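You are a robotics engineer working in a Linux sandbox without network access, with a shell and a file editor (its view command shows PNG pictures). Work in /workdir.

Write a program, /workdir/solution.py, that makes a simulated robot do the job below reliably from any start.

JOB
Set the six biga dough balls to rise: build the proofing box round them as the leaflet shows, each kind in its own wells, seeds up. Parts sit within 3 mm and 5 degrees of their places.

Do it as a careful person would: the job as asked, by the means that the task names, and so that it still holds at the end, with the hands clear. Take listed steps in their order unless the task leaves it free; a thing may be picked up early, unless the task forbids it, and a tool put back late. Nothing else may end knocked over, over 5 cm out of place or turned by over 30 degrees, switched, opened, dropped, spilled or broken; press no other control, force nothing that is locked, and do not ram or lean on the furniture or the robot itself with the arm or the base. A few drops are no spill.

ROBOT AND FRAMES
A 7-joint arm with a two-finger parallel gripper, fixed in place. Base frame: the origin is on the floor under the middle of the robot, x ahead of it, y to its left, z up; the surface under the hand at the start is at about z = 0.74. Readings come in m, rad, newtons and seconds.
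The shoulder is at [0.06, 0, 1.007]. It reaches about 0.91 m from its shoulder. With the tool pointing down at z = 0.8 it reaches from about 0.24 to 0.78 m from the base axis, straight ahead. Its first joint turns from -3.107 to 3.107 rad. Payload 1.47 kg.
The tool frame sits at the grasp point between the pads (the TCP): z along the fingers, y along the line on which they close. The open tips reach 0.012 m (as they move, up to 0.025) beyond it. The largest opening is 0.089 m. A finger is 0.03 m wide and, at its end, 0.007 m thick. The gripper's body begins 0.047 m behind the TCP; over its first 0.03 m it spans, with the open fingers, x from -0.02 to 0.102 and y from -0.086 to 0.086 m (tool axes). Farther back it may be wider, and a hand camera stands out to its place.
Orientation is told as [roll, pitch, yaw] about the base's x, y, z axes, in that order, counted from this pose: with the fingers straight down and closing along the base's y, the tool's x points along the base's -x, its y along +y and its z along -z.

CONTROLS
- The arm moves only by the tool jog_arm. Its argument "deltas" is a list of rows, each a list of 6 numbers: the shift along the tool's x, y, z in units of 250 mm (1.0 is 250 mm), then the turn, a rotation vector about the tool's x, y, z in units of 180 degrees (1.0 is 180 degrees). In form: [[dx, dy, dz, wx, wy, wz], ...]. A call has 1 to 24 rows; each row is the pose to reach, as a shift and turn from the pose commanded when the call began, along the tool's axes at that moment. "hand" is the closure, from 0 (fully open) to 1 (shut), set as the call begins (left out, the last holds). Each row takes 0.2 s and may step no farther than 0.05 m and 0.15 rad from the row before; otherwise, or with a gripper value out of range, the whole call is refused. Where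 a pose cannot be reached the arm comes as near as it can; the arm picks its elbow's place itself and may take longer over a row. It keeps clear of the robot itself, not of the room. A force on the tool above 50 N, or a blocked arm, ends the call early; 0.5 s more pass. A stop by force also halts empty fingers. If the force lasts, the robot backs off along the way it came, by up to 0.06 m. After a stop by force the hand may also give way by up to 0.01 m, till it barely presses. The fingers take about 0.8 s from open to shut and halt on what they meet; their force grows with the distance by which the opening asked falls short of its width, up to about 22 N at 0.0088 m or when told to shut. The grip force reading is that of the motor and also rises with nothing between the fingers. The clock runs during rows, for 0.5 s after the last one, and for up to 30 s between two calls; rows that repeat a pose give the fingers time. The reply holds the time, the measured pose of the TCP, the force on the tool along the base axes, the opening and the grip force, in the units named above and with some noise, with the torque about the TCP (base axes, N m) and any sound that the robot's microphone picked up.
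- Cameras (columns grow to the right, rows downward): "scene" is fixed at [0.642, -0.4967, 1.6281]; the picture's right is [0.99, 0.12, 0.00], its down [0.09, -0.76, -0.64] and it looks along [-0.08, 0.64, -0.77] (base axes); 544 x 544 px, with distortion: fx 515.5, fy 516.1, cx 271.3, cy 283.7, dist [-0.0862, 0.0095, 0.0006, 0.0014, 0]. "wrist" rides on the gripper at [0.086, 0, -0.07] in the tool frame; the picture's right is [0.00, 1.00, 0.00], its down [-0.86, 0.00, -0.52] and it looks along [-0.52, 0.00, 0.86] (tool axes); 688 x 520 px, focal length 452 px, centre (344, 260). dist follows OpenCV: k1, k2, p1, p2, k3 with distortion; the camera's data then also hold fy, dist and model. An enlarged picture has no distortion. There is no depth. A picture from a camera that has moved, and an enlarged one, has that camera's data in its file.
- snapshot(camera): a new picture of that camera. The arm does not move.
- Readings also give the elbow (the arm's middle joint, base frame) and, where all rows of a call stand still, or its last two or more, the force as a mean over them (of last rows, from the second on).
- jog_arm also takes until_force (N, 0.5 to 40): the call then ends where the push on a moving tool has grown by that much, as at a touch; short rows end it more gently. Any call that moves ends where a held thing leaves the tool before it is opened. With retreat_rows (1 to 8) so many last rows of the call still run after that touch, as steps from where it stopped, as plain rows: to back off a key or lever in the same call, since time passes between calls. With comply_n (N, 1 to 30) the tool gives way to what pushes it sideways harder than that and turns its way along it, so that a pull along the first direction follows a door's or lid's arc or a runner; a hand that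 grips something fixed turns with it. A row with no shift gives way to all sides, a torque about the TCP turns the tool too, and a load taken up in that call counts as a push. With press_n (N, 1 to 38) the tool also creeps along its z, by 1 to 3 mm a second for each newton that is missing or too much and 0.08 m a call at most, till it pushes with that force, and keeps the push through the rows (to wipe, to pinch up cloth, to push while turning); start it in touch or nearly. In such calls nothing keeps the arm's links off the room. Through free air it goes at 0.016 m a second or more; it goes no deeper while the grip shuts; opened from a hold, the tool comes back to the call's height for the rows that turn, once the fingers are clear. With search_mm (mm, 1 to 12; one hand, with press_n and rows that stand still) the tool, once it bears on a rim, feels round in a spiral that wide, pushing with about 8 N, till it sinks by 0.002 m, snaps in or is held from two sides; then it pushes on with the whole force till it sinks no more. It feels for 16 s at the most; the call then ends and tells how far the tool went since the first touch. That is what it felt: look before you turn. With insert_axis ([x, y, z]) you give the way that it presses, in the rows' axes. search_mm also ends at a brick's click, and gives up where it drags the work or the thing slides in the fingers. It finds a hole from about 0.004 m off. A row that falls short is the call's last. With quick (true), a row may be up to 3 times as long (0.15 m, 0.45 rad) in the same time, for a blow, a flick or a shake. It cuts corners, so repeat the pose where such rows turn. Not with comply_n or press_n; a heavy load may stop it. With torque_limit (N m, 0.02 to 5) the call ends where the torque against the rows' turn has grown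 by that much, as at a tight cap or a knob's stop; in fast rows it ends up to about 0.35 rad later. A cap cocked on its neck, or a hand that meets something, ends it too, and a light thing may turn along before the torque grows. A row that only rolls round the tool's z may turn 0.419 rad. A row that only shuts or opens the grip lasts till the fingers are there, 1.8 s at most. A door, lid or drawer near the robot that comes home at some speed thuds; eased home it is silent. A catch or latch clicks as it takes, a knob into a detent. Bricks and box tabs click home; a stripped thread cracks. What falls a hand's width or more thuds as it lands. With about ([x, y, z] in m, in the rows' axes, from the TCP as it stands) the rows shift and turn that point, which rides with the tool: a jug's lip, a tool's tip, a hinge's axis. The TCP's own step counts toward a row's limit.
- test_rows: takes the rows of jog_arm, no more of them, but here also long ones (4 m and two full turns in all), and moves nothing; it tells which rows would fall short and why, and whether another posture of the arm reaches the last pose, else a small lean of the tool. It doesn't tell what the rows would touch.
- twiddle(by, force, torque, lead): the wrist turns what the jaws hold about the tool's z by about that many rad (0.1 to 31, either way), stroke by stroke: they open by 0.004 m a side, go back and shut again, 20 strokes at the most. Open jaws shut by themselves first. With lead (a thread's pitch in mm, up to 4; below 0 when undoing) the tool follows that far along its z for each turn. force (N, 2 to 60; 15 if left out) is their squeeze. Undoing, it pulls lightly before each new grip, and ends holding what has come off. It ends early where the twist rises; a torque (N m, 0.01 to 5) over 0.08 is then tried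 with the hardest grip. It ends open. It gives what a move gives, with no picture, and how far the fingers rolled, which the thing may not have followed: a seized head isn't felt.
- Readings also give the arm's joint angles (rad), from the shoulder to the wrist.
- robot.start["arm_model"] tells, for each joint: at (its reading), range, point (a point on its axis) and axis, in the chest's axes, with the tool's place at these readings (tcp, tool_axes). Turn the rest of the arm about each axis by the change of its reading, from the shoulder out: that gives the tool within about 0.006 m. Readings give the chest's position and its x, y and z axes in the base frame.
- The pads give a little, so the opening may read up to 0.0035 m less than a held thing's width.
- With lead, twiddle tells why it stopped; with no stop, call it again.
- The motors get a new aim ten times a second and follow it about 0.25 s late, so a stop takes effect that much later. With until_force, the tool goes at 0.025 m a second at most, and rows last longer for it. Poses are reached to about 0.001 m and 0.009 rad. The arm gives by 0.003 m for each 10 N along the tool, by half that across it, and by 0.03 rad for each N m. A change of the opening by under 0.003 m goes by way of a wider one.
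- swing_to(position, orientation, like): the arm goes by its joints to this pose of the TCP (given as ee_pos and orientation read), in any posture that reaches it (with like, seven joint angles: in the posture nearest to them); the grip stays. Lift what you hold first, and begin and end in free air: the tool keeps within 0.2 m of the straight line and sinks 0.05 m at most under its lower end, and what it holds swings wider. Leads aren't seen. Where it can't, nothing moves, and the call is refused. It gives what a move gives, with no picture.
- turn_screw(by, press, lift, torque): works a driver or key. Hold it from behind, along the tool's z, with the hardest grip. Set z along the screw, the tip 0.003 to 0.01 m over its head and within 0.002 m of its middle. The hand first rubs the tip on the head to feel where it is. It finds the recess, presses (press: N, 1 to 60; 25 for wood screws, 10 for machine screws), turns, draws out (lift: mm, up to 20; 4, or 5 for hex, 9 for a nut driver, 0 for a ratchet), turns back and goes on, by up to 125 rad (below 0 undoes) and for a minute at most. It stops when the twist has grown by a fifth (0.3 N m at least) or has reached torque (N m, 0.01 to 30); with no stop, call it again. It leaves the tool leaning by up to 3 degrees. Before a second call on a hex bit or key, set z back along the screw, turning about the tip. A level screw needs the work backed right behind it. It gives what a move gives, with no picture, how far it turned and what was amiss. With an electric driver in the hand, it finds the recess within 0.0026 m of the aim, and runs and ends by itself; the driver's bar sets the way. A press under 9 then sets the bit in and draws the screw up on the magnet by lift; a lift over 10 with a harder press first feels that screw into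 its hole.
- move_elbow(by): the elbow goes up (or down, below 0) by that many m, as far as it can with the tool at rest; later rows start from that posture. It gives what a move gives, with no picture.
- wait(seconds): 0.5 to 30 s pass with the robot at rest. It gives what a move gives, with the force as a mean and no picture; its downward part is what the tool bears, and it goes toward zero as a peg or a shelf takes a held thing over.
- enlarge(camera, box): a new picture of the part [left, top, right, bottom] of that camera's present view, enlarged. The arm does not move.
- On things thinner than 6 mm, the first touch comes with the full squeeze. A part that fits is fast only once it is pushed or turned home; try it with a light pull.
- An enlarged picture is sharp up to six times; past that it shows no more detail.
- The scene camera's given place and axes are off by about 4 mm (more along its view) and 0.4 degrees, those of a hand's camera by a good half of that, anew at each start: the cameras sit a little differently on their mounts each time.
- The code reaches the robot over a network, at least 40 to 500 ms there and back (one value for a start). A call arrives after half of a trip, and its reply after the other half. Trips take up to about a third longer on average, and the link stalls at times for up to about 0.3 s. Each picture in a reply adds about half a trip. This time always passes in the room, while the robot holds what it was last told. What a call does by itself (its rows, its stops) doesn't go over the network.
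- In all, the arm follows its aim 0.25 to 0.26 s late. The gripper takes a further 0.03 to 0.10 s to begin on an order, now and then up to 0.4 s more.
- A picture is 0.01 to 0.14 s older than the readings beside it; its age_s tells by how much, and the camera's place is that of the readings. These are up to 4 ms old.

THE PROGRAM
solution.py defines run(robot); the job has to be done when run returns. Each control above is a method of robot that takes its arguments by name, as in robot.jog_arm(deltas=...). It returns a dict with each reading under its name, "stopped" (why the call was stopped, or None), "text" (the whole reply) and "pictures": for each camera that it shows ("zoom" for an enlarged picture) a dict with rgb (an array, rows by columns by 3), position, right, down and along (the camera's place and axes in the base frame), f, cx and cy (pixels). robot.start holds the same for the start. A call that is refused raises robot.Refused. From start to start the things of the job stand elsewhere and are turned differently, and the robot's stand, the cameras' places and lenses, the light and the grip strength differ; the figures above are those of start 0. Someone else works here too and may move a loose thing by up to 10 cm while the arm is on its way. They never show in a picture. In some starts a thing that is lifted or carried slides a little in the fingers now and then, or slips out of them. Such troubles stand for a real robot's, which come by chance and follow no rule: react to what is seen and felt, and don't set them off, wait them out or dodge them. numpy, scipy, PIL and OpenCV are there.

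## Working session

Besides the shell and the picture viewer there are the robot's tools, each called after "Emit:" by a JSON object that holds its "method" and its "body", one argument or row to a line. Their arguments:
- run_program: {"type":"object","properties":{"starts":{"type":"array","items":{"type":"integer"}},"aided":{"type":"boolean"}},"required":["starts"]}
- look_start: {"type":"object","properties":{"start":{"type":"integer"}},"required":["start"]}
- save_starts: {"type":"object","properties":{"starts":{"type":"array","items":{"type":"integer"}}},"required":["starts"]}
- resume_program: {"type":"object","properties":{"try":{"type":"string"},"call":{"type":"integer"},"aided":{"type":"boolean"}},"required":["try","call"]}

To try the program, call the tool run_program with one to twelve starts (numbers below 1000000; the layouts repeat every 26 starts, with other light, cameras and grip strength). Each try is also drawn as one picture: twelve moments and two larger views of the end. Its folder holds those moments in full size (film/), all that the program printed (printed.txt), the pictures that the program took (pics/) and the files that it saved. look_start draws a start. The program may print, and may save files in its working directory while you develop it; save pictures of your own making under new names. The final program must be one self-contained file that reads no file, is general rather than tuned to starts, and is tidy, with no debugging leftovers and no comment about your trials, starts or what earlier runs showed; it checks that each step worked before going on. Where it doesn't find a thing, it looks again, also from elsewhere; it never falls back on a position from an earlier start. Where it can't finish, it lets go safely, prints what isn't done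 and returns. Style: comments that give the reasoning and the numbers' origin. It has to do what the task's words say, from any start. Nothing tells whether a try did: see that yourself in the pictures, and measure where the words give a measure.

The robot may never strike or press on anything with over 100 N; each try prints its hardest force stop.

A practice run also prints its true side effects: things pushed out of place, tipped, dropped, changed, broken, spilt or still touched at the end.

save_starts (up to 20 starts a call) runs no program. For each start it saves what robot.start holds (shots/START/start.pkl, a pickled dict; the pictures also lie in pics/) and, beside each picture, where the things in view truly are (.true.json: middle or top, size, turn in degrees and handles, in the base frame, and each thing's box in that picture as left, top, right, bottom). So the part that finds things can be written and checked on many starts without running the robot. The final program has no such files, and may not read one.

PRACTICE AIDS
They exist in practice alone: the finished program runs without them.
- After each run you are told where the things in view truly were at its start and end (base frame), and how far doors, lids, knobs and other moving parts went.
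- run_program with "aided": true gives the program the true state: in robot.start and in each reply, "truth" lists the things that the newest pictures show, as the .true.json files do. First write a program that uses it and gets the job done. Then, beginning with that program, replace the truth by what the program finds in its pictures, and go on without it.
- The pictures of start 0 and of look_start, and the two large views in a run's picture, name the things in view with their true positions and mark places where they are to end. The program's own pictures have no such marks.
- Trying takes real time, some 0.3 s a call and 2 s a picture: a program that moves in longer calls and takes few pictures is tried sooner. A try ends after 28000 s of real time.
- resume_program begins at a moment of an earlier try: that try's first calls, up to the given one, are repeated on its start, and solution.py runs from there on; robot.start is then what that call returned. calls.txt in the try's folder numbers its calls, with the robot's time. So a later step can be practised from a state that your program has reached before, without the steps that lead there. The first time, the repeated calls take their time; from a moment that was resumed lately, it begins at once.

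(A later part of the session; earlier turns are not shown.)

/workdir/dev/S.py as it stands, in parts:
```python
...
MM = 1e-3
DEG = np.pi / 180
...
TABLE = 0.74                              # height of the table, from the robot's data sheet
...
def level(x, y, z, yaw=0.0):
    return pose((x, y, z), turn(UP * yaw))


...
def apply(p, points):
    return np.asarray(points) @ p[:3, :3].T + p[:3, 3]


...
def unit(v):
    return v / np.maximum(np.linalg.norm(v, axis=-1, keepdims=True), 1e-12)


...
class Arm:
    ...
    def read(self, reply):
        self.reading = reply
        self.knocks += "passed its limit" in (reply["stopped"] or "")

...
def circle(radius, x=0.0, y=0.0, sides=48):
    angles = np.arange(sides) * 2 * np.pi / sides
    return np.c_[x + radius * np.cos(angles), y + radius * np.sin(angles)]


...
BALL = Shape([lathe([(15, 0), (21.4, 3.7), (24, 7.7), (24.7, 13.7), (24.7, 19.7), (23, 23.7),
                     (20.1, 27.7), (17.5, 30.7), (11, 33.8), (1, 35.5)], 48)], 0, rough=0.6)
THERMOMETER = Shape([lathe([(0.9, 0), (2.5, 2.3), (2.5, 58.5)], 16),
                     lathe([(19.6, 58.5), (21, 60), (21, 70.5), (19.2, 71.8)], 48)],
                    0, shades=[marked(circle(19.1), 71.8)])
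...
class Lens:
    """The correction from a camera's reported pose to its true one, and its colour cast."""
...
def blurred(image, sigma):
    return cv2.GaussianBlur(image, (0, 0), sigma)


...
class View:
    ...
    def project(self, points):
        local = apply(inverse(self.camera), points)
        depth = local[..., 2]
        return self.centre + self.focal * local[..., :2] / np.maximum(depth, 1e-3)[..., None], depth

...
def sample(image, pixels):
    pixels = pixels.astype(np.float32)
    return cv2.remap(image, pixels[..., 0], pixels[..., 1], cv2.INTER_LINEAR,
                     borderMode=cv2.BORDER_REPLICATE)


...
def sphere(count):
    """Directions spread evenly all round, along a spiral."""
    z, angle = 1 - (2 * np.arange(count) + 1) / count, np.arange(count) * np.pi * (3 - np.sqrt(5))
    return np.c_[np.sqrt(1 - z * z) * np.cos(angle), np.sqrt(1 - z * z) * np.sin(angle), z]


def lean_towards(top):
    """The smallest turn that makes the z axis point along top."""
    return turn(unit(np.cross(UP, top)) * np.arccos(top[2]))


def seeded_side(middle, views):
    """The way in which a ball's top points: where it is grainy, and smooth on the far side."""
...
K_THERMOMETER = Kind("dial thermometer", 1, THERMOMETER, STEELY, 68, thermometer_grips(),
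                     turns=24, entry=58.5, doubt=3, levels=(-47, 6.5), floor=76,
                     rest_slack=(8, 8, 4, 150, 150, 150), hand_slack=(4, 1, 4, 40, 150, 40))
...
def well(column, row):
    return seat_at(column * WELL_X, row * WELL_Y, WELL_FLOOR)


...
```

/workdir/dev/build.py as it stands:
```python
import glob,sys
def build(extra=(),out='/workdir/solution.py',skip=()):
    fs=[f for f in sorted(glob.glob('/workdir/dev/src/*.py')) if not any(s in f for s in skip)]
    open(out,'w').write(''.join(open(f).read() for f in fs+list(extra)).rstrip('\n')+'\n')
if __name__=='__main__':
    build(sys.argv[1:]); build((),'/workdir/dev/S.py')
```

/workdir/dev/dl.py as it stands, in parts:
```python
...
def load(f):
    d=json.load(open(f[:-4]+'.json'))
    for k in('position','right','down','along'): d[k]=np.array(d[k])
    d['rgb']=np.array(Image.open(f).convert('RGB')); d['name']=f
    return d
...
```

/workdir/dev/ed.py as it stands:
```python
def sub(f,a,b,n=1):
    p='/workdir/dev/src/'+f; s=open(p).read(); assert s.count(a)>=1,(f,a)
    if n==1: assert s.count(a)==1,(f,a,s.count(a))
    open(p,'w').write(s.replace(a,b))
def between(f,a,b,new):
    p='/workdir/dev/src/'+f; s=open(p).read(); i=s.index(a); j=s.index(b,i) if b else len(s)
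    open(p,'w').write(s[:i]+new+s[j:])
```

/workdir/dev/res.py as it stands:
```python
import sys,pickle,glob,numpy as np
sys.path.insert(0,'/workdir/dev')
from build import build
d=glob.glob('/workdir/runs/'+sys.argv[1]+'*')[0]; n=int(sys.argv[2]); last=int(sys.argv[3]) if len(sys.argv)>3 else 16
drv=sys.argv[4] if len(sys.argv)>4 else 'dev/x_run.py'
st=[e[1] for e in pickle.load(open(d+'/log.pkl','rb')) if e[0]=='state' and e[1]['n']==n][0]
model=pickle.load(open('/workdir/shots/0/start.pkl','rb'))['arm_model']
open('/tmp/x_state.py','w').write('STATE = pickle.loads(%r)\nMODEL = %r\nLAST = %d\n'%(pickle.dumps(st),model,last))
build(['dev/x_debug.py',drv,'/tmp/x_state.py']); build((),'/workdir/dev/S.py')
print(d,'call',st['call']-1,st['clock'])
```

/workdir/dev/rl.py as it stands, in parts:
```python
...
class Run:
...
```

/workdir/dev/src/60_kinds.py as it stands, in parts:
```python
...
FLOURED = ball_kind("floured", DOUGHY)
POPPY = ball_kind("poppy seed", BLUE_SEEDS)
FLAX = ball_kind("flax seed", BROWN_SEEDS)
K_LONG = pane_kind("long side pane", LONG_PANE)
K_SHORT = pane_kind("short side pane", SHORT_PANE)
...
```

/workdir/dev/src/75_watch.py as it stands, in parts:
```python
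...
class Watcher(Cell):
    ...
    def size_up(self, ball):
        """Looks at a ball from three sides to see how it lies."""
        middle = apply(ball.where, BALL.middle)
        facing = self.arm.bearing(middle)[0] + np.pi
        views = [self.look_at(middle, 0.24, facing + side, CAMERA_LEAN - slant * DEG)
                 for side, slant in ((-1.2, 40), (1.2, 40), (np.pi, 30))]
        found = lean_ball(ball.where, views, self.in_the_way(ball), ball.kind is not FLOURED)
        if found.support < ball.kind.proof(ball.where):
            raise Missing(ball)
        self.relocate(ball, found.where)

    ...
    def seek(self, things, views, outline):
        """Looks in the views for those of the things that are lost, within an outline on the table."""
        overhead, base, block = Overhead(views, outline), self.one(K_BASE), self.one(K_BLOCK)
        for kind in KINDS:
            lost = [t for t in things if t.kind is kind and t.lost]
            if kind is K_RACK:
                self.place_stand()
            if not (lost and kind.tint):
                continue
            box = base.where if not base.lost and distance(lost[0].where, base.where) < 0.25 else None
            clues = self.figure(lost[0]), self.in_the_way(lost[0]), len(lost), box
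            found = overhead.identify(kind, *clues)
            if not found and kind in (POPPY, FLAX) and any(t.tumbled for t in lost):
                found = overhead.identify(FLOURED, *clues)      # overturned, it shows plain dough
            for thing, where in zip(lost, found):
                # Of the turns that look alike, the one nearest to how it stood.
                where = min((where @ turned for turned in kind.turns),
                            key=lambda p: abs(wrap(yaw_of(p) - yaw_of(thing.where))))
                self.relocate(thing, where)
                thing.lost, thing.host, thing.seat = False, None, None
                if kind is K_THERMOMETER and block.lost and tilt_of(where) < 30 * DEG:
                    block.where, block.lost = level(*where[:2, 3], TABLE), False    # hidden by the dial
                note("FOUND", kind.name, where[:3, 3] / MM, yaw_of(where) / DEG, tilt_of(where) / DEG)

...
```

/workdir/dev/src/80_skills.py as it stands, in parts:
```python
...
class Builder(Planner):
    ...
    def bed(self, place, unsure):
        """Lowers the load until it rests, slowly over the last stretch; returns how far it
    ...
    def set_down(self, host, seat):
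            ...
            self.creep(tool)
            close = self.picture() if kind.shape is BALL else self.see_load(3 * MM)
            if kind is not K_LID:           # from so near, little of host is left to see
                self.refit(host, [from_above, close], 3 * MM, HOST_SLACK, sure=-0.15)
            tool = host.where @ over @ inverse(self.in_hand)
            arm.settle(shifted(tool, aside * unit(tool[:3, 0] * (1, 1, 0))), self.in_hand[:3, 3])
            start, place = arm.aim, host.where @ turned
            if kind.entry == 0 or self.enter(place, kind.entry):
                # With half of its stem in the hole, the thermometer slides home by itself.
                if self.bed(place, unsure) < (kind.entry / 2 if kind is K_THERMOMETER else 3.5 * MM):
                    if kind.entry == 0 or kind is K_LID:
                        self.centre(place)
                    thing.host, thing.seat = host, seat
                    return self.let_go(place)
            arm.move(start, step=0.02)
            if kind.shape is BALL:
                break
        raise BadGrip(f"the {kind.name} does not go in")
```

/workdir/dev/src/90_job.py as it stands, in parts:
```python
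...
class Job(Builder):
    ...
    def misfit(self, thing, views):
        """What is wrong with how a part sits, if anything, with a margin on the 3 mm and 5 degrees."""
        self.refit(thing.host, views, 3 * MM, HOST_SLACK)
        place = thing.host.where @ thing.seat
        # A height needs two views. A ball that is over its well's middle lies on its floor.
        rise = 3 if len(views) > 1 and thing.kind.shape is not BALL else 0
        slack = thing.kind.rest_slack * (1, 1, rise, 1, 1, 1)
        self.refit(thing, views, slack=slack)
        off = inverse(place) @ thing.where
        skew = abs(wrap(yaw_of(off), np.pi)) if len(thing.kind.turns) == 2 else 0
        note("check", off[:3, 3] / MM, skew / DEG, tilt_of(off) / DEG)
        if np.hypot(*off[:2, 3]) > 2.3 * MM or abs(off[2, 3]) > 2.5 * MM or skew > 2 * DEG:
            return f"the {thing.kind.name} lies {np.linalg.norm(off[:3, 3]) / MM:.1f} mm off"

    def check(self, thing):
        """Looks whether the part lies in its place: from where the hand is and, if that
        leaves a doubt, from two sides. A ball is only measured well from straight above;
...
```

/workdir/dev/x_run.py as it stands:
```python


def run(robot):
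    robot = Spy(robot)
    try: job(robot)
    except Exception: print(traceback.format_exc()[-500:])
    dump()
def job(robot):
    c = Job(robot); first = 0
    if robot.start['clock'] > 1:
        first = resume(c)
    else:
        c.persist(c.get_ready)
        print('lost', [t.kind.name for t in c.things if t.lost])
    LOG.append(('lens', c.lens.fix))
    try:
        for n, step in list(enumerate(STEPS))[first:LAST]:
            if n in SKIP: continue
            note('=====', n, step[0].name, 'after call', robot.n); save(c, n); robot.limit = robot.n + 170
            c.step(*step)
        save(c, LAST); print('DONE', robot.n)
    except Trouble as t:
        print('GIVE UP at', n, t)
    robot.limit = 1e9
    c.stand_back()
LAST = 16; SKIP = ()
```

```bash
cd /workdir; cat > /tmp/e1.py <<'EOF'
from ed import *
sub('90_job.py','''            return f"the {thing.kind.name} lies {np.linalg.norm(off[:3, 3]) / MM:.1f} mm off"
''','''            return f"the {thing.kind.name} lies {np.linalg.norm(off[:3, 3]) / MM:.1f} mm off"
        if thing.kind in SEEDED and seeded_side(apply(thing.where, BALL.middle), views)[2] < np.cos(20 * DEG):
            return f"the {thing.kind.name} lies askew"
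''')
sub('60_kinds.py','''K_LONG = pane''','''SEEDED = (POPPY, FLAX)
K_LONG = pane''')
sub('75_watch.py','kind in (POPPY, FLAX)','kind in SEEDED')
sub('75_watch.py','ball.kind is not FLOURED)','ball.kind in SEEDED)')
EOF
cd dev; PYTHONPATH=. python3 /tmp/e1.py; cd ..
cat dev/x_run.py > /tmp/x_flip.py; cat >> /tmp/x_flip.py <<'EOF'

_resume = resume
def resume(c):
    n = _resume(c); c.robot.n = 254; c.arm.aim = c.arm.tool; c.arm.asked_gap = 0.042
    t = c.things[13]; t.where = level(.452, .126, TABLE); t.lost = t.tumbled = True
    return n
EOF
python3 dev/res.py 032_start83 7 8 /tmp/x_flip.py; ls runs | tail -3; grep -n "^25[3-6]" runs/032_start83/calls.txt | cut -c1-150
```

```text
/workdir/runs/032_start83 call 236 558.7
032_start80
032_start82
032_start83
253:253 608.1 s snapshot
254:254 612.7 s jog_arm
255:255 614.4 s jog_arm
256:256 617.8 s swing_to
```

Emit:
{"method": "resume_program", "body": {
  "try": "032_start83",
  "call": 254,
  "aided": true
}}

```text
start 83: the program ran to its end; ended at 896 s after 97 calls; force stops 0; side effects: none; picture: runs/033_start83/film.png
truly, at the start (base frame, m): proofing box base middle [0.435, 0.26, 0.799], turned -40.0 degrees; terracotta warming tile middle [0.383, 0.087, 0.748], turned 135.0 degrees; roll pan middle [0.73, 0.164, 0.752], turned -49.0 degrees; wooden rail middle [0.523, 0.378, 0.75], turned 125.0 degrees; wooden rail middle [0.573, 0.409, 0.75], turned -45.0 degrees; floured dough ball middle [0.749, -0.149, 0.758], turned -40.0 degrees; floured dough ball middle [0.732, -0.062, 0.77], turned -70.0 degrees; poppy seed dough ball middle [0.585, -0.068, 0.77], turned -42.0 degrees; poppy seed dough ball middle [0.511, -0.011, 0.77], turned 3.0 degrees; flax seed dough ball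 middle [0.658, -0.197, 0.758], turned -18.0 degrees; flax seed dough ball middle [0.638, -0.009, 0.77], turned -42.0 degrees; short side pane middle [0.308, 0.497, 0.797], turned -41.0 degrees; short side pane middle [0.334, 0.527, 0.797], turned -41.0 degrees; long side pane middle [0.36, 0.557, 0.797], turned -41.0 degrees; long side pane middle [0.387, 0.588, 0.797], turned -41.0 degrees; proofing box lid middle [0.186, 0.41, 0.759], turned -43.0 degrees
truly, at the end (base frame, m): proofing box base middle [0.435, 0.26, 0.799], turned -40.0 degrees; roll pan middle [0.435, 0.261, 0.79], turned -40.0 degrees; wooden rail middle [0.403, 0.222, 0.77], turned -40.0 degrees; wooden rail middle [0.563, 0.42, 0.747], turned -46.0 degrees; floured dough ball middle [0.456, 0.286, 0.799], turned -5.0 degrees; floured dough ball middle [0.414, 0.236, 0.801], turned -35.0 degrees; poppy seed dough ball middle [0.504, 0.246, 0.799], turned 130.0 degrees; poppy seed dough ball middle [0.365, 0.275, 0.801], turned 51.0 degrees; flax seed dough ball middle [0.658, -0.197, 0.758], turned -18.0 degrees; flax seed dough ball middle [0.638, -0.009, 0.77], turned -42.0 degrees; short side pane middle [0.308, 0.497, 0.797], turned -41.0 degrees; short side pane middle [0.334, 0.527, 0.797], turned -41.0 degrees; long side pane middle [0.36, 0.557, 0.797], turned -41.0 degrees; long side pane middle [0.387, 0.588, 0.797], turned -41.0 degrees; proofing box lid middle [0.186, 0.41, 0.759], turned -43.0 degrees; dial thermometer middle [0.858, -0.022, 0.776], turned -32.0 degrees
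Trying again: the poppy seed dough ball had to be laid down first.
Trying again: the poppy seed dough ball had to be laid down first.
DONE 350
```

```bash
cd /workdir; grep -v "^  search\|cand" runs/033_start83/log.txt | grep -n "lean\|lay\|FOUND\|TROUBLE\|check\|left\|centre" | cut -c1-200; python3 - <<'EOF'
import sys; sys.path.insert(0,'dev')
from rl import *
for d in ('032_start83','033_start83'):
    r=Run(d); last=None
    for e in r.V:
        if not e[4]: continue
        s=[(tuple(np.round(t['centre'],3)),t.get('tilt')) for t in e[4] if 'rail' in t['name']]
        if s and s!=last: print(d,e[1],s); last=s
EOF
```

```text
8:FOUND poppy seed dough ball [369.44,283.02,792.] -0 0
15:lean 159.2 0.5663 [368.44,283.52,803.25]
16:lay 159.2 85 24.36
33:TROUBLE the poppy seed dough ball had to be laid down first
39:FOUND poppy seed dough ball [616.01,149.02,744.] 60 0
46:lean 102 0.7911 [618.01,153.52,764.75]
47:lay 102 25 27.04
67:TROUBLE the poppy seed dough ball had to be laid down first
73:FOUND poppy seed dough ball [608.51,138.52,740.] 60 0
80:lean 1.271 0.795 [609.01,138.52,758.75]
108:left 0.976
109:centre [-0.4,0.7,-0.]
117:check [1.02,-0.45,0.] 0 0
032_start83 2 [((np.float64(0.523), np.float64(0.378), np.float64(0.75)), 0), ((np.float64(0.573), np.float64(0.409), np.float64(0.75)), 0)]
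032_start83 67 [((np.float64(0.523), np.float64(0.378), np.float64(0.75)), 0), ((np.float64(0.567), np.float64(0.418), np.float64(0.75)), 0)]
032_start83 79 [((np.float64(0.523), np.float64(0.378), np.float64(0.75)), 0), ((np.float64(0.566), np.float64(0.418), np.float64(0.883)), 0)]
032_start83 81 [((np.float64(0.523), np.float64(0.378), np.float64(0.75)), 0), ((np.float64(0.505), np.float64(0.265), np.float64(0.882)), 1)]
032_start83 84 [((np.float64(0.523), np.float64(0.378), np.float64(0.75)), 0), ((np.float64(0.467), np.float64(0.298), np.float64(0.784)), 0)]
032_start83 95 [((np.float64(0.523), np.float64(0.378), np.float64(0.75)), 0), ((np.float64(0.468), np.float64(0.298), np.float64(0.77)), 0)]
032_start83 105 [((np.float64(0.524), np.float64(0.378), np.float64(0.883)), 0), ((np.float64(0.468), np.float64(0.298), np.float64(0.77)), 0)]
032_start83 108 [((np.float64(0.366), np.float64(0.252), np.float64(0.882)), 0), ((np.float64(0.468), np.float64(0.298), np.float64(0.77)), 0)]
032_start83 111 [((np.float64(0.404), np.float64(0.221), np.float64(0.785)), 0), ((np.float64(0.468), np.float64(0.298), np.float64(0.77)), 0)]
032_start83 119 [((np.float64(0.403), np.float64(0.222), np.float64(0.77)), 0), ((np.float64(0.468), np.float64(0.298), np.float64(0.77)), 0)]
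033_start83 257 [((np.float64(0.403), np.float64(0.222), np.float64(0.77)), 0), ((np.float64(0.563), np.float64(0.42), np.float64(0.747)), 90)]
033_start83 350 [((np.float64(0.403), np.float64(0.222), np.float64(0.77)), 1), ((np.float64(0.563), np.float64(0.42), np.float64(0.747)), 90)]
```

View /workdir/runs/033_start83/film.png

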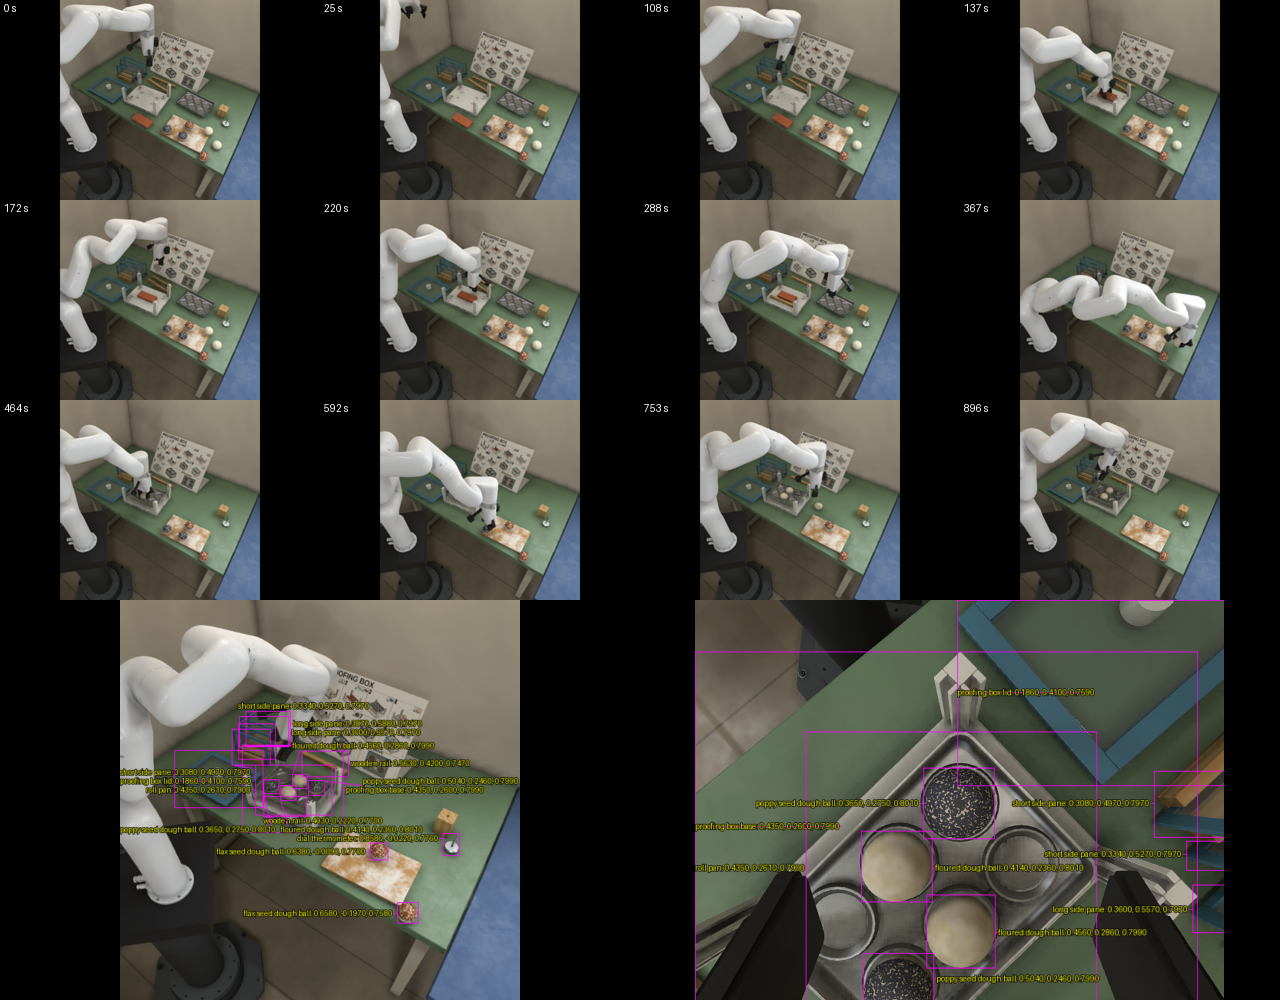

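```bash
cd /workdir; cat dev/t82.py; python3 dev/t82.py 2>&1 | cut -c1-170 | tail -70; grep -n "RAIL\b\|^BASE\|^RACK\|def pane" -A7 dev/src/40_parts.py | head -80
```

```text
from rl import *
import re
for d in sorted(glob.glob('runs/0[12][0-9]_*')+glob.glob('runs/03*')):
    if not os.path.exists(d+'/log.txt'): continue
    L=open(d+'/log.txt').read().split('\n'); step=None; ev=[]; steps=0
    for l in L:
        if l.startswith('====='): step=l[6:].split(' after')[0]; steps+=1
        if l.startswith('#') and ('held thing left' in l):
            m=re.match(r'#(\d+) ([\d.]+) (\w+) (\d+) .*?\[(.*?)\]',l); ev.append((int(m[1]),step,m[3],m[5],re.search(r'row (\d+)',l)))
    if not ev: 
        if steps>8: print(d[5:],steps,'steps no slip')
        continue
    try: r=Run(d)
    except Exception: r=None
    for n,step,call,pos,row in ev:
        out=''
        if r:
            key=step.split()[1] if 'ball' in step else step.split()[-1]
            for k in [k for k in sorted(r.e) if k>n][:2]:
                T=[(t['centre'],t['tilt']) for t in r.e[k][4] or [] if key in t['name'] and 'stand' not in t['name'] and 'block' not in t['name'] and 'board' not in t['name']]
                if T: out=T
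        print(d[5:],steps,'#',n,step,call,pos,out)
014_start0 2 # 162 4 floured dough ball jog_arm 440.9,318.6,842.3 [([0.451, 0.32, 0.802], 0), ([0.636, -0.137, 0.758], 0)]
014_start0 2 # 175 4 floured dough ball jog_arm 446.6,312.1,841.7 [([0.451, 0.32, 0.802], 0), ([0.636, -0.137, 0.758], 0)]
014_start0 2 # 188 4 floured dough ball jog_arm 445.7,312.6,840.8 [([0.451, 0.32, 0.802], 0), ([0.636, -0.137, 0.758], 0)]
014_start0 2 # 201 4 floured dough ball jog_arm 448.6,314.8,839.3 [([0.451, 0.319, 0.802], 0), ([0.636, -0.137, 0.758], 0)]
014_start0 2 # 214 4 floured dough ball jog_arm 448.9,315.3,843.7 [([0.45, 0.319, 0.802], 0), ([0.636, -0.137, 0.758], 0)]
023_start44 4 # 121 12 short side pane jog_arm 263.5,620.,981.5 
024_start52 4 # 81 2 wooden rail jog_arm 490.5,422.2,805.3 
024_start52 4 # 180 3 roll pan swing_to 399.5,357.7,1051.6 
024_start58 4 # 33 0 terracotta warming tile jog_arm 452.,68.9,798.7 
024_start58 4 # 165 3 roll pan swing_to 480.9,257.,1056.8 
025_start52 6 # 178 5 floured dough ball jog_arm 425.8,53.1,821.4 
025_start53 7 # 465 6 poppy seed dough ball swing_to 443.1,-7.2,1091.5 
025_start58 7 # 326 6 poppy seed dough ball jog_arm 539.8,147.8,913.1 
026_start53 10 # 308 9 flax seed dough ball jog_arm 507.3,19.5,908.6 [([0.499, 0.026, 0.806], 16), ([0.442, -0.105, 0.802], 0)]
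026_start55 16 steps no slip
026_start59 16 steps no slip
027_start61 15 steps no slip
027_start62 12 # 234 8 flax seed dough ball jog_arm 322.2,-314.3,905.7 [([0.329, -0.332, 0.77], 0), ([0.326, -0.152, 0.77], 0)]
027_start64 16 steps no slip
028_start66 16 steps no slip
028_start67 16 steps no slip
029_start69 16 steps no slip
029_start71 9 steps no slip
029_start72 16 steps no slip
029_start73 16 # 316 9 flax seed dough ball jog_arm 327.8,-172.5,797.3 [([0.55, 0.13, 0.802], 0), ([0.328, -0.171, 0.763], 29)]
029_start73 16 # 330 9 flax seed dough ball jog_arm 327.8,-171.9,797.7 [([0.55, 0.13, 0.802], 0), ([0.328, -0.172, 0.764], 34)]
029_start74 16 steps no slip
032_start105 15 steps no slip
032_start124 16 # 204 5 floured dough ball jog_arm 386.3,165.,806.5 [([0.388, 0.173, 0.758], 0), ([0.446, 0.389, 0.802], 0)]
032_start126 16 steps no slip
032_start75 16 steps no slip
032_start76 16 steps no slip
032_start77 16 steps no slip
032_start78 16 # 222 5 floured dough ball jog_arm 425.3,54.7,817.3 [([0.427, 0.055, 0.77], 0), ([0.449, 0.323, 0.802], 0)]
032_start78 16 # 336 8 flax seed dough ball jog_arm 443.4,224.7,903.1 [([0.511, 0.075, 0.77], 0), ([0.725, 0.286, 0.758], 0)]
032_start78 16 # 500 13 short side pane jog_arm 274.4,604.1,877.6 [([0.508, 0.217, 0.809], 0), ([0.275, 0.597, 0.797], 1), ([0.366, 0.24, 0.809], 0), ([0.487, 0.359, 0.80
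032_start78 16 # 541 14 proofing box lid jog_arm 165.5,448.6,909.8 [([0.165, 0.447, 0.759], 0)]
032_start80 16 steps no slip
032_start82 16 steps no slip
032_start83 8 # 64 1 wooden rail jog_arm 555.8,425.2,911.8 [([0.523, 0.378, 0.75], 0), ([0.567, 0.418, 0.75], 0)]
032_start83 8 # 254 7 poppy seed dough ball jog_arm 452.8,126.5,907.7 [([0.505, 0.245, 0.802], 0), ([0.441, 0.087, 0.759], 154)]
75:BASE, PAN, LID = make_base(), make_pan(), make_lid()
76-LONG_PANE, SHORT_PANE = make_pane(217), make_pane(157)
77-TILE = Shape([block((-60, 60), (-27, 27), (0, 17), 0.9)], (1, -1, 0), rough=0.3)
78:RAIL = Shape([block((-96, 96), (-7, 7), (0, 20), 0.6)], (1, 0, -1))
79-BALL = Shape([lathe([(15, 0), (21.4, 3.7), (24, 7.7), (24.7, 13.7), (24.7, 19.7), (23, 23.7),
80-                     (20.1, 27.7), (17.5, 30.7), (11, 33.8), (1, 35.5)], 48)], 0, rough=0.6)
81-THERMOMETER = Shape([lathe([(0.9, 0), (2.5, 2.3), (2.5, 58.5)], 16),
82-                     lathe([(19.6, 58.5), (21, 60), (21, 70.5), (19.2, 71.8)], 48)],
83-                    0, shades=[marked(circle(19.1), 71.8)])
84-THERMOMETER_HEAD = np.array([0, 0, 65]) * MM
85-BLOCK = Shape([block((-24, 24), (-24, 24), (0, 65))], (1, -1, 0))
86:RACK = Shape([block((-58, 58), (-76, 76), (0, 32))], (1, 0, -1), rough=1.5)
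87-BOARD = Shape([block((-120, 120), (-77.5, 77.5), (0, 12))], (1, -1, 0))
88-LEAFLET = Shape([Solid(np.array([(x, y, z) for x in (-210, 210)
89-                                 for y, z in ((-96, 0), (38, 265), (96, 0))]) * MM)],
90-                (1, -1, 1), spacing=8)
91-
```

```bash
cd /workdir; cat > dev/t92.py <<'EOF'
from rl import *
import S,sys
def sole_side(middle, views):
    tops = sphere(3000)
    axes = np.array([lean_towards(top).T for top in tops])
    rings = np.array([np.c_[circle(r * MM, sides=24), np.zeros(24)] for r in 15 + np.array([-2.4,-.8,.8,2.4])]) - BALL.middle
    points = middle + rings @ axes[:, None]
    total = count = 0
    for view in views:
        pixels, depth = view.project(points)
        pace = MM * view.focal[0] / depth.mean()
        g = sample(blurred(view.log.mean(2), 0.3 * pace), pixels.reshape(len(tops), -1, 2)).reshape(len(tops), 4, -1)
        step = np.abs(3 * (g[:, 1] - g[:, 2]) - (g[:, 0] - g[:, 3])) / 2
        seen = tops @ unit(middle - view.eye) > 0.75
        total += seen * np.minimum(step, 0.03).mean(1); count += seen
    score = total / np.maximum(count, 1)
    return tops[score.argmax()], score.max(), np.median(score[count>0])
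if __name__=='__main__':
  for d in ('032_start83','033_start83'):
    r=Run(d)
    for e in r.V:
        if e[1]<255 or not e[4]: continue
        v=r.view(e[1])
        for t in e[4]:
            if 'ball' in t['name'] and t.get('tilt',0)>60:
                p,z=v.project(np.array(t['centre']))
                if z<0.36 and 60<p[0]<620 and 60<p[1]<460:
                    a,s,m=sole_side(np.array(t['centre']),[v]); print(d,e[1],t['tilt'],'%.2f'%z,'%.0f %.4f %.4f'%(np.arccos(a[2])/DEG,s,m),a)
  D=pickle.load(open('dev/balls4.pkl','rb')); R={}; o=[]
  for k,(d,ns,t,w,fix,cast,hid) in enumerate(D):
    if 'flour' not in t['name']: continue
    r=R.setdefault(d,None) or Run(d); R[d]=r; L=Lens(); L.fix,L.cast=fix,cast
    views=[r.view(n,L) for n in ns]
    o.append([sole_side(np.array(t['centre']),[v])[1] for v in views]+[sole_side(np.array(t['centre']),views)[1]])
  o=np.array(o)*1000; print(np.sort(o[:,:3].ravel())[::-1][:30]); print(np.sort(o[:,3])[::-1])
EOF
python3 dev/t92.py
```

```text
032_start83 257 154 0.31 162 0.0246 0.0146 [-0.21 -0.23 -0.95]
032_start83 259 154 0.33 162 0.0266 0.0177 [-0.21 -0.23 -0.95]
032_start83 261 154 0.31 156 0.0238 0.0157 [-0.29 -0.29 -0.91]
032_start83 263 154 0.31 155 0.0254 0.0155 [-0.23 -0.36 -0.91]
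032_start83 301 154 0.31 158 0.0246 0.0143 [-0.23 -0.29 -0.93]
032_start83 303 154 0.33 157 0.0251 0.0163 [-0.32 -0.21 -0.92]
032_start83 305 154 0.31 156 0.0252 0.0152 [-0.29 -0.29 -0.91]
032_start83 307 154 0.31 153 0.0220 0.0150 [-0.29 -0.34 -0.89]
033_start83 261 153 0.24 150 0.0212 0.0152 [-0.48  0.16 -0.86]
033_start83 263 153 0.24 114 0.0242 0.0191 [ 0.1  -0.9  -0.41]
033_start83 265 153 0.24 126 0.0228 0.0180 [ 0.74 -0.33 -0.58]
033_start83 268 153 0.19 107 0.0269 0.0220 [ 0.85 -0.44 -0.3 ]
033_start83 270 153 0.15 82 0.0300 0.0254 [ 0.97 -0.17  0.14]
033_start83 275 153 0.12 77 0.0300 0.0269 [0.94 0.28 0.22]
033_start83 284 96 0.32 147 0.0249 0.0207 [ 0.48  0.26 -0.84]
033_start83 286 96 0.32 135 0.0296 0.0236 [ 0.12 -0.7  -0.7 ]
033_start83 288 96 0.24 104 0.0258 0.0202 [-0.65  0.72 -0.24]
033_start83 290 96 0.23 112 0.0300 0.0281 [-0.26 -0.89 -0.37]
033_start83 292 96 0.24 122 0.0251 0.0200 [ 0.85 -0.03 -0.53]
033_start83 295 96 0.24 113 0.0300 0.0286 [-0.74 -0.54 -0.4 ]
033_start83 297 96 0.15 89 0.0300 0.0291 [-0.15 -0.99  0.02]
033_start83 303 95 0.12 75 0.0300 0.0290 [-0.35 -0.9   0.26]
[27.37 26.02 24.74 24.17 23.22 22.66 22.57 22.29 22.24 22.04 21.77 21.74 21.2  21.08 21.05 20.93 20.91 20.86 20.83 20.67 20.66 20.65 20.61 20.6  20.52 20.41 20.39 20.32 20.31 20.3 ]
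[27.37 26.02 24.03 22.54 22.12 21.74 21.2  21.18 21.08 21.05 20.81 20.67 20.6  20.34 20.31 20.3  20.21 20.04 20.   19.88 19.81 19.72 19.69 19.34 19.33 19.24 19.21 19.2  19.12 19.09 19.02 18.92 18.88
 18.86 18.73 18.44 18.43 17.91 17.84 17.34]
```

```bash
cd /workdir; python3 - <<'EOF'
s=open('dev/t92.py').read()
s=s.replace("sides=24), np.zeros(24)","sides=48), np.zeros(48)")
s=s.replace("""        step = np.abs(3 * (g[:, 1] - g[:, 2]) - (g[:, 0] - g[:, 3])) / 2
""","""        step = np.clip((3 * (g[:, 1] - g[:, 2]) - (g[:, 0] - g[:, 3])) / 2, -.04, .04)
        step = np.linalg.norm(np.abs(np.fft.rfft(step)[:, :2]) * (1, 1.41), axis=1) / 48
""").replace("np.minimum(step, 0.03).mean(1)","step").replace("> 0.75","> 0.83")
open('dev/t92.py','w').write(s)
EOF
python3 dev/t92.py
```

```text
032_start83 257 154 0.31 162 0.0267 0.0081 [-0.21 -0.23 -0.95]
032_start83 259 154 0.33 157 0.0256 0.0087 [-0.17 -0.36 -0.92]
032_start83 261 154 0.31 158 0.0279 0.0090 [-0.23 -0.29 -0.93]
032_start83 263 154 0.31 156 0.0277 0.0089 [-0.29 -0.29 -0.91]
032_start83 301 154 0.31 158 0.0286 0.0088 [-0.23 -0.29 -0.93]
032_start83 303 154 0.33 155 0.0263 0.0086 [-0.23 -0.36 -0.91]
032_start83 305 154 0.31 156 0.0294 0.0085 [-0.29 -0.29 -0.91]
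032_start83 307 154 0.31 153 0.0265 0.0081 [-0.29 -0.34 -0.89]
033_start83 261 153 0.24 153 0.0247 0.0109 [-0.46  0.02 -0.89]
033_start83 263 153 0.24 157 0.0199 0.0092 [-0.17 -0.36 -0.92]
033_start83 265 153 0.24 158 0.0211 0.0089 [ 0.28 -0.25 -0.93]
033_start83 268 153 0.19 105 0.0204 0.0101 [ 0.97  0.04 -0.26]
033_start83 270 153 0.15 127 0.0228 0.0110 [ 0.77 -0.23 -0.6 ]
033_start83 275 153 0.12 109 0.0261 0.0100 [ 0.86 -0.39 -0.33]
033_start83 284 96 0.32 148 0.0193 0.0095 [ 0.43 -0.31 -0.84]
033_start83 286 96 0.32 159 0.0211 0.0088 [ 0.33 -0.14 -0.93]
033_start83 288 96 0.24 108 0.0199 0.0085 [-0.44  0.84 -0.31]
033_start83 290 96 0.23 134 0.0228 0.0102 [-0.36 -0.62 -0.69]
033_start83 292 96 0.24 128 0.0210 0.0092 [ 0.59 -0.52 -0.62]
033_start83 295 96 0.24 129 0.0212 0.0101 [-0.37 -0.68 -0.63]
033_start83 297 96 0.15 122 0.0224 0.0099 [ 0.04 -0.85 -0.53]
033_start83 303 95 0.12 105 0.0225 0.0109 [-0.88 -0.4  -0.25]
[27.12 26.95 26.69 26.47 26.43 26.26 26.12 26.09 26.02 25.83 25.57 25.27 25.15 25.11 25.08 25.05 24.99 24.94 24.89 24.87 24.73 24.61 24.51 24.35 24.27 24.18 24.15 24.08 23.94 23.9 ]
[27.12 26.95 26.47 26.43 26.02 25.57 25.27 25.15 25.11 25.08 25.05 24.99 24.94 24.73 24.72 24.61 24.51 24.35 24.   23.85 23.77 23.7  23.61 23.54 23.48 23.23 23.22 23.21 22.99 22.84 22.8  22.79 22.67
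 22.36 22.17 22.03 21.07 20.82 19.38 18.37]
```

```bash
cd /workdir; python3 - <<'EOF'
s=open('dev/t92.py').read()
s=s.replace("""        step = np.linalg.norm(np.abs""","""        step *= np.linalg.norm(np.cross(points[:, 3] - middle, unit(middle - view.eye)), axis=2) < float(sys.argv[1]) * MM
        step = np.linalg.norm(np.abs""")
open('dev/t92.py','w').write(s)
EOF
python3 dev/t92.py 20 | cut -c1-130
```

```text
032_start83 257 154 0.31 156 0.0231 0.0031 [-0.29 -0.29 -0.91]
032_start83 259 154 0.33 157 0.0258 0.0048 [-0.17 -0.36 -0.92]
032_start83 261 154 0.31 156 0.0171 0.0033 [-0.29 -0.29 -0.91]
032_start83 263 154 0.31 157 0.0205 0.0036 [-0.32 -0.21 -0.92]
032_start83 301 154 0.31 158 0.0223 0.0028 [-0.23 -0.29 -0.93]
032_start83 303 154 0.33 155 0.0239 0.0038 [-0.23 -0.36 -0.91]
032_start83 305 154 0.31 156 0.0207 0.0032 [-0.29 -0.29 -0.91]
032_start83 307 154 0.31 154 0.0190 0.0032 [-0.35 -0.26 -0.9 ]
033_start83 261 153 0.24 150 0.0192 0.0035 [-0.48  0.16 -0.86]
033_start83 263 153 0.24 134 0.0185 0.0054 [ 0.27 -0.67 -0.69]
033_start83 265 153 0.24 152 0.0158 0.0048 [ 0.29  0.37 -0.88]
033_start83 268 153 0.19 138 0.0158 0.0062 [ 0.66 -0.05 -0.75]
033_start83 270 153 0.15 127 0.0219 0.0069 [ 0.77 -0.23 -0.6 ]
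033_start83 275 153 0.12 109 0.0185 0.0070 [ 0.92 -0.2  -0.32]
033_start83 284 96 0.32 150 0.0152 0.0051 [-0.42  0.25 -0.87]
033_start83 286 96 0.32 160 0.0190 0.0062 [ 0.02 -0.34 -0.94]
033_start83 288 96 0.24 121 0.0137 0.0051 [-0.52  0.68 -0.52]
033_start83 290 96 0.23 134 0.0228 0.0073 [-0.36 -0.62 -0.69]
033_start83 292 96 0.24 128 0.0133 0.0048 [ 0.73  0.32 -0.61]
033_start83 295 96 0.24 129 0.0212 0.0066 [-0.37 -0.68 -0.63]
033_start83 297 96 0.15 111 0.0171 0.0066 [-0.55 -0.75 -0.37]
033_start83 303 95 0.12 99 0.0210 0.0068 [-0.24 -0.96 -0.16]
[21.26 20.63 20.54 19.59 18.96 18.74 17.94 17.85 17.81 17.63 17.46 17.28 17.27 17.05 16.99 16.88 16.53 16.44 16.41 16.19 16.05 16.
[21.26 20.63 20.54 19.59 18.96 18.74 17.94 17.85 17.81 17.63 17.27 17.05 16.99 16.88 16.53 16.44 16.41 16.19 16.05 16.   15.75 15.
 12.61 12.34 11.74 11.2  11.05 10.93  8.53]
```

```bash
cd /workdir; cat > /tmp/e1.py <<'EOF'
from ed import *
sub('80_skills.py','''                # With half of its stem in the hole, the thermometer slides home by itself.
                if self.bed(place, unsure) < (kind.entry / 2 if kind is K_THERMOMETER else 3.5 * MM):
''','''                # With half of its stem in the hole, the thermometer slides home by itself.
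                # A ball's height in the hand is known least well.
                spare = {THERMOMETER: kind.entry / 2, BALL: 6 * MM}.get(kind.shape, 3.5 * MM)
                if self.bed(place, unsure) < spare:
''')
EOF
cd dev; PYTHONPATH=. python3 /tmp/e1.py; cd ..; python3 dev/build.py dev/x_debug.py dev/x_run.py; python3 -c "import sys; sys.path.insert(0,'dev'); import S; print(len(S.POPPY.grips))"
```

```text
1632
```

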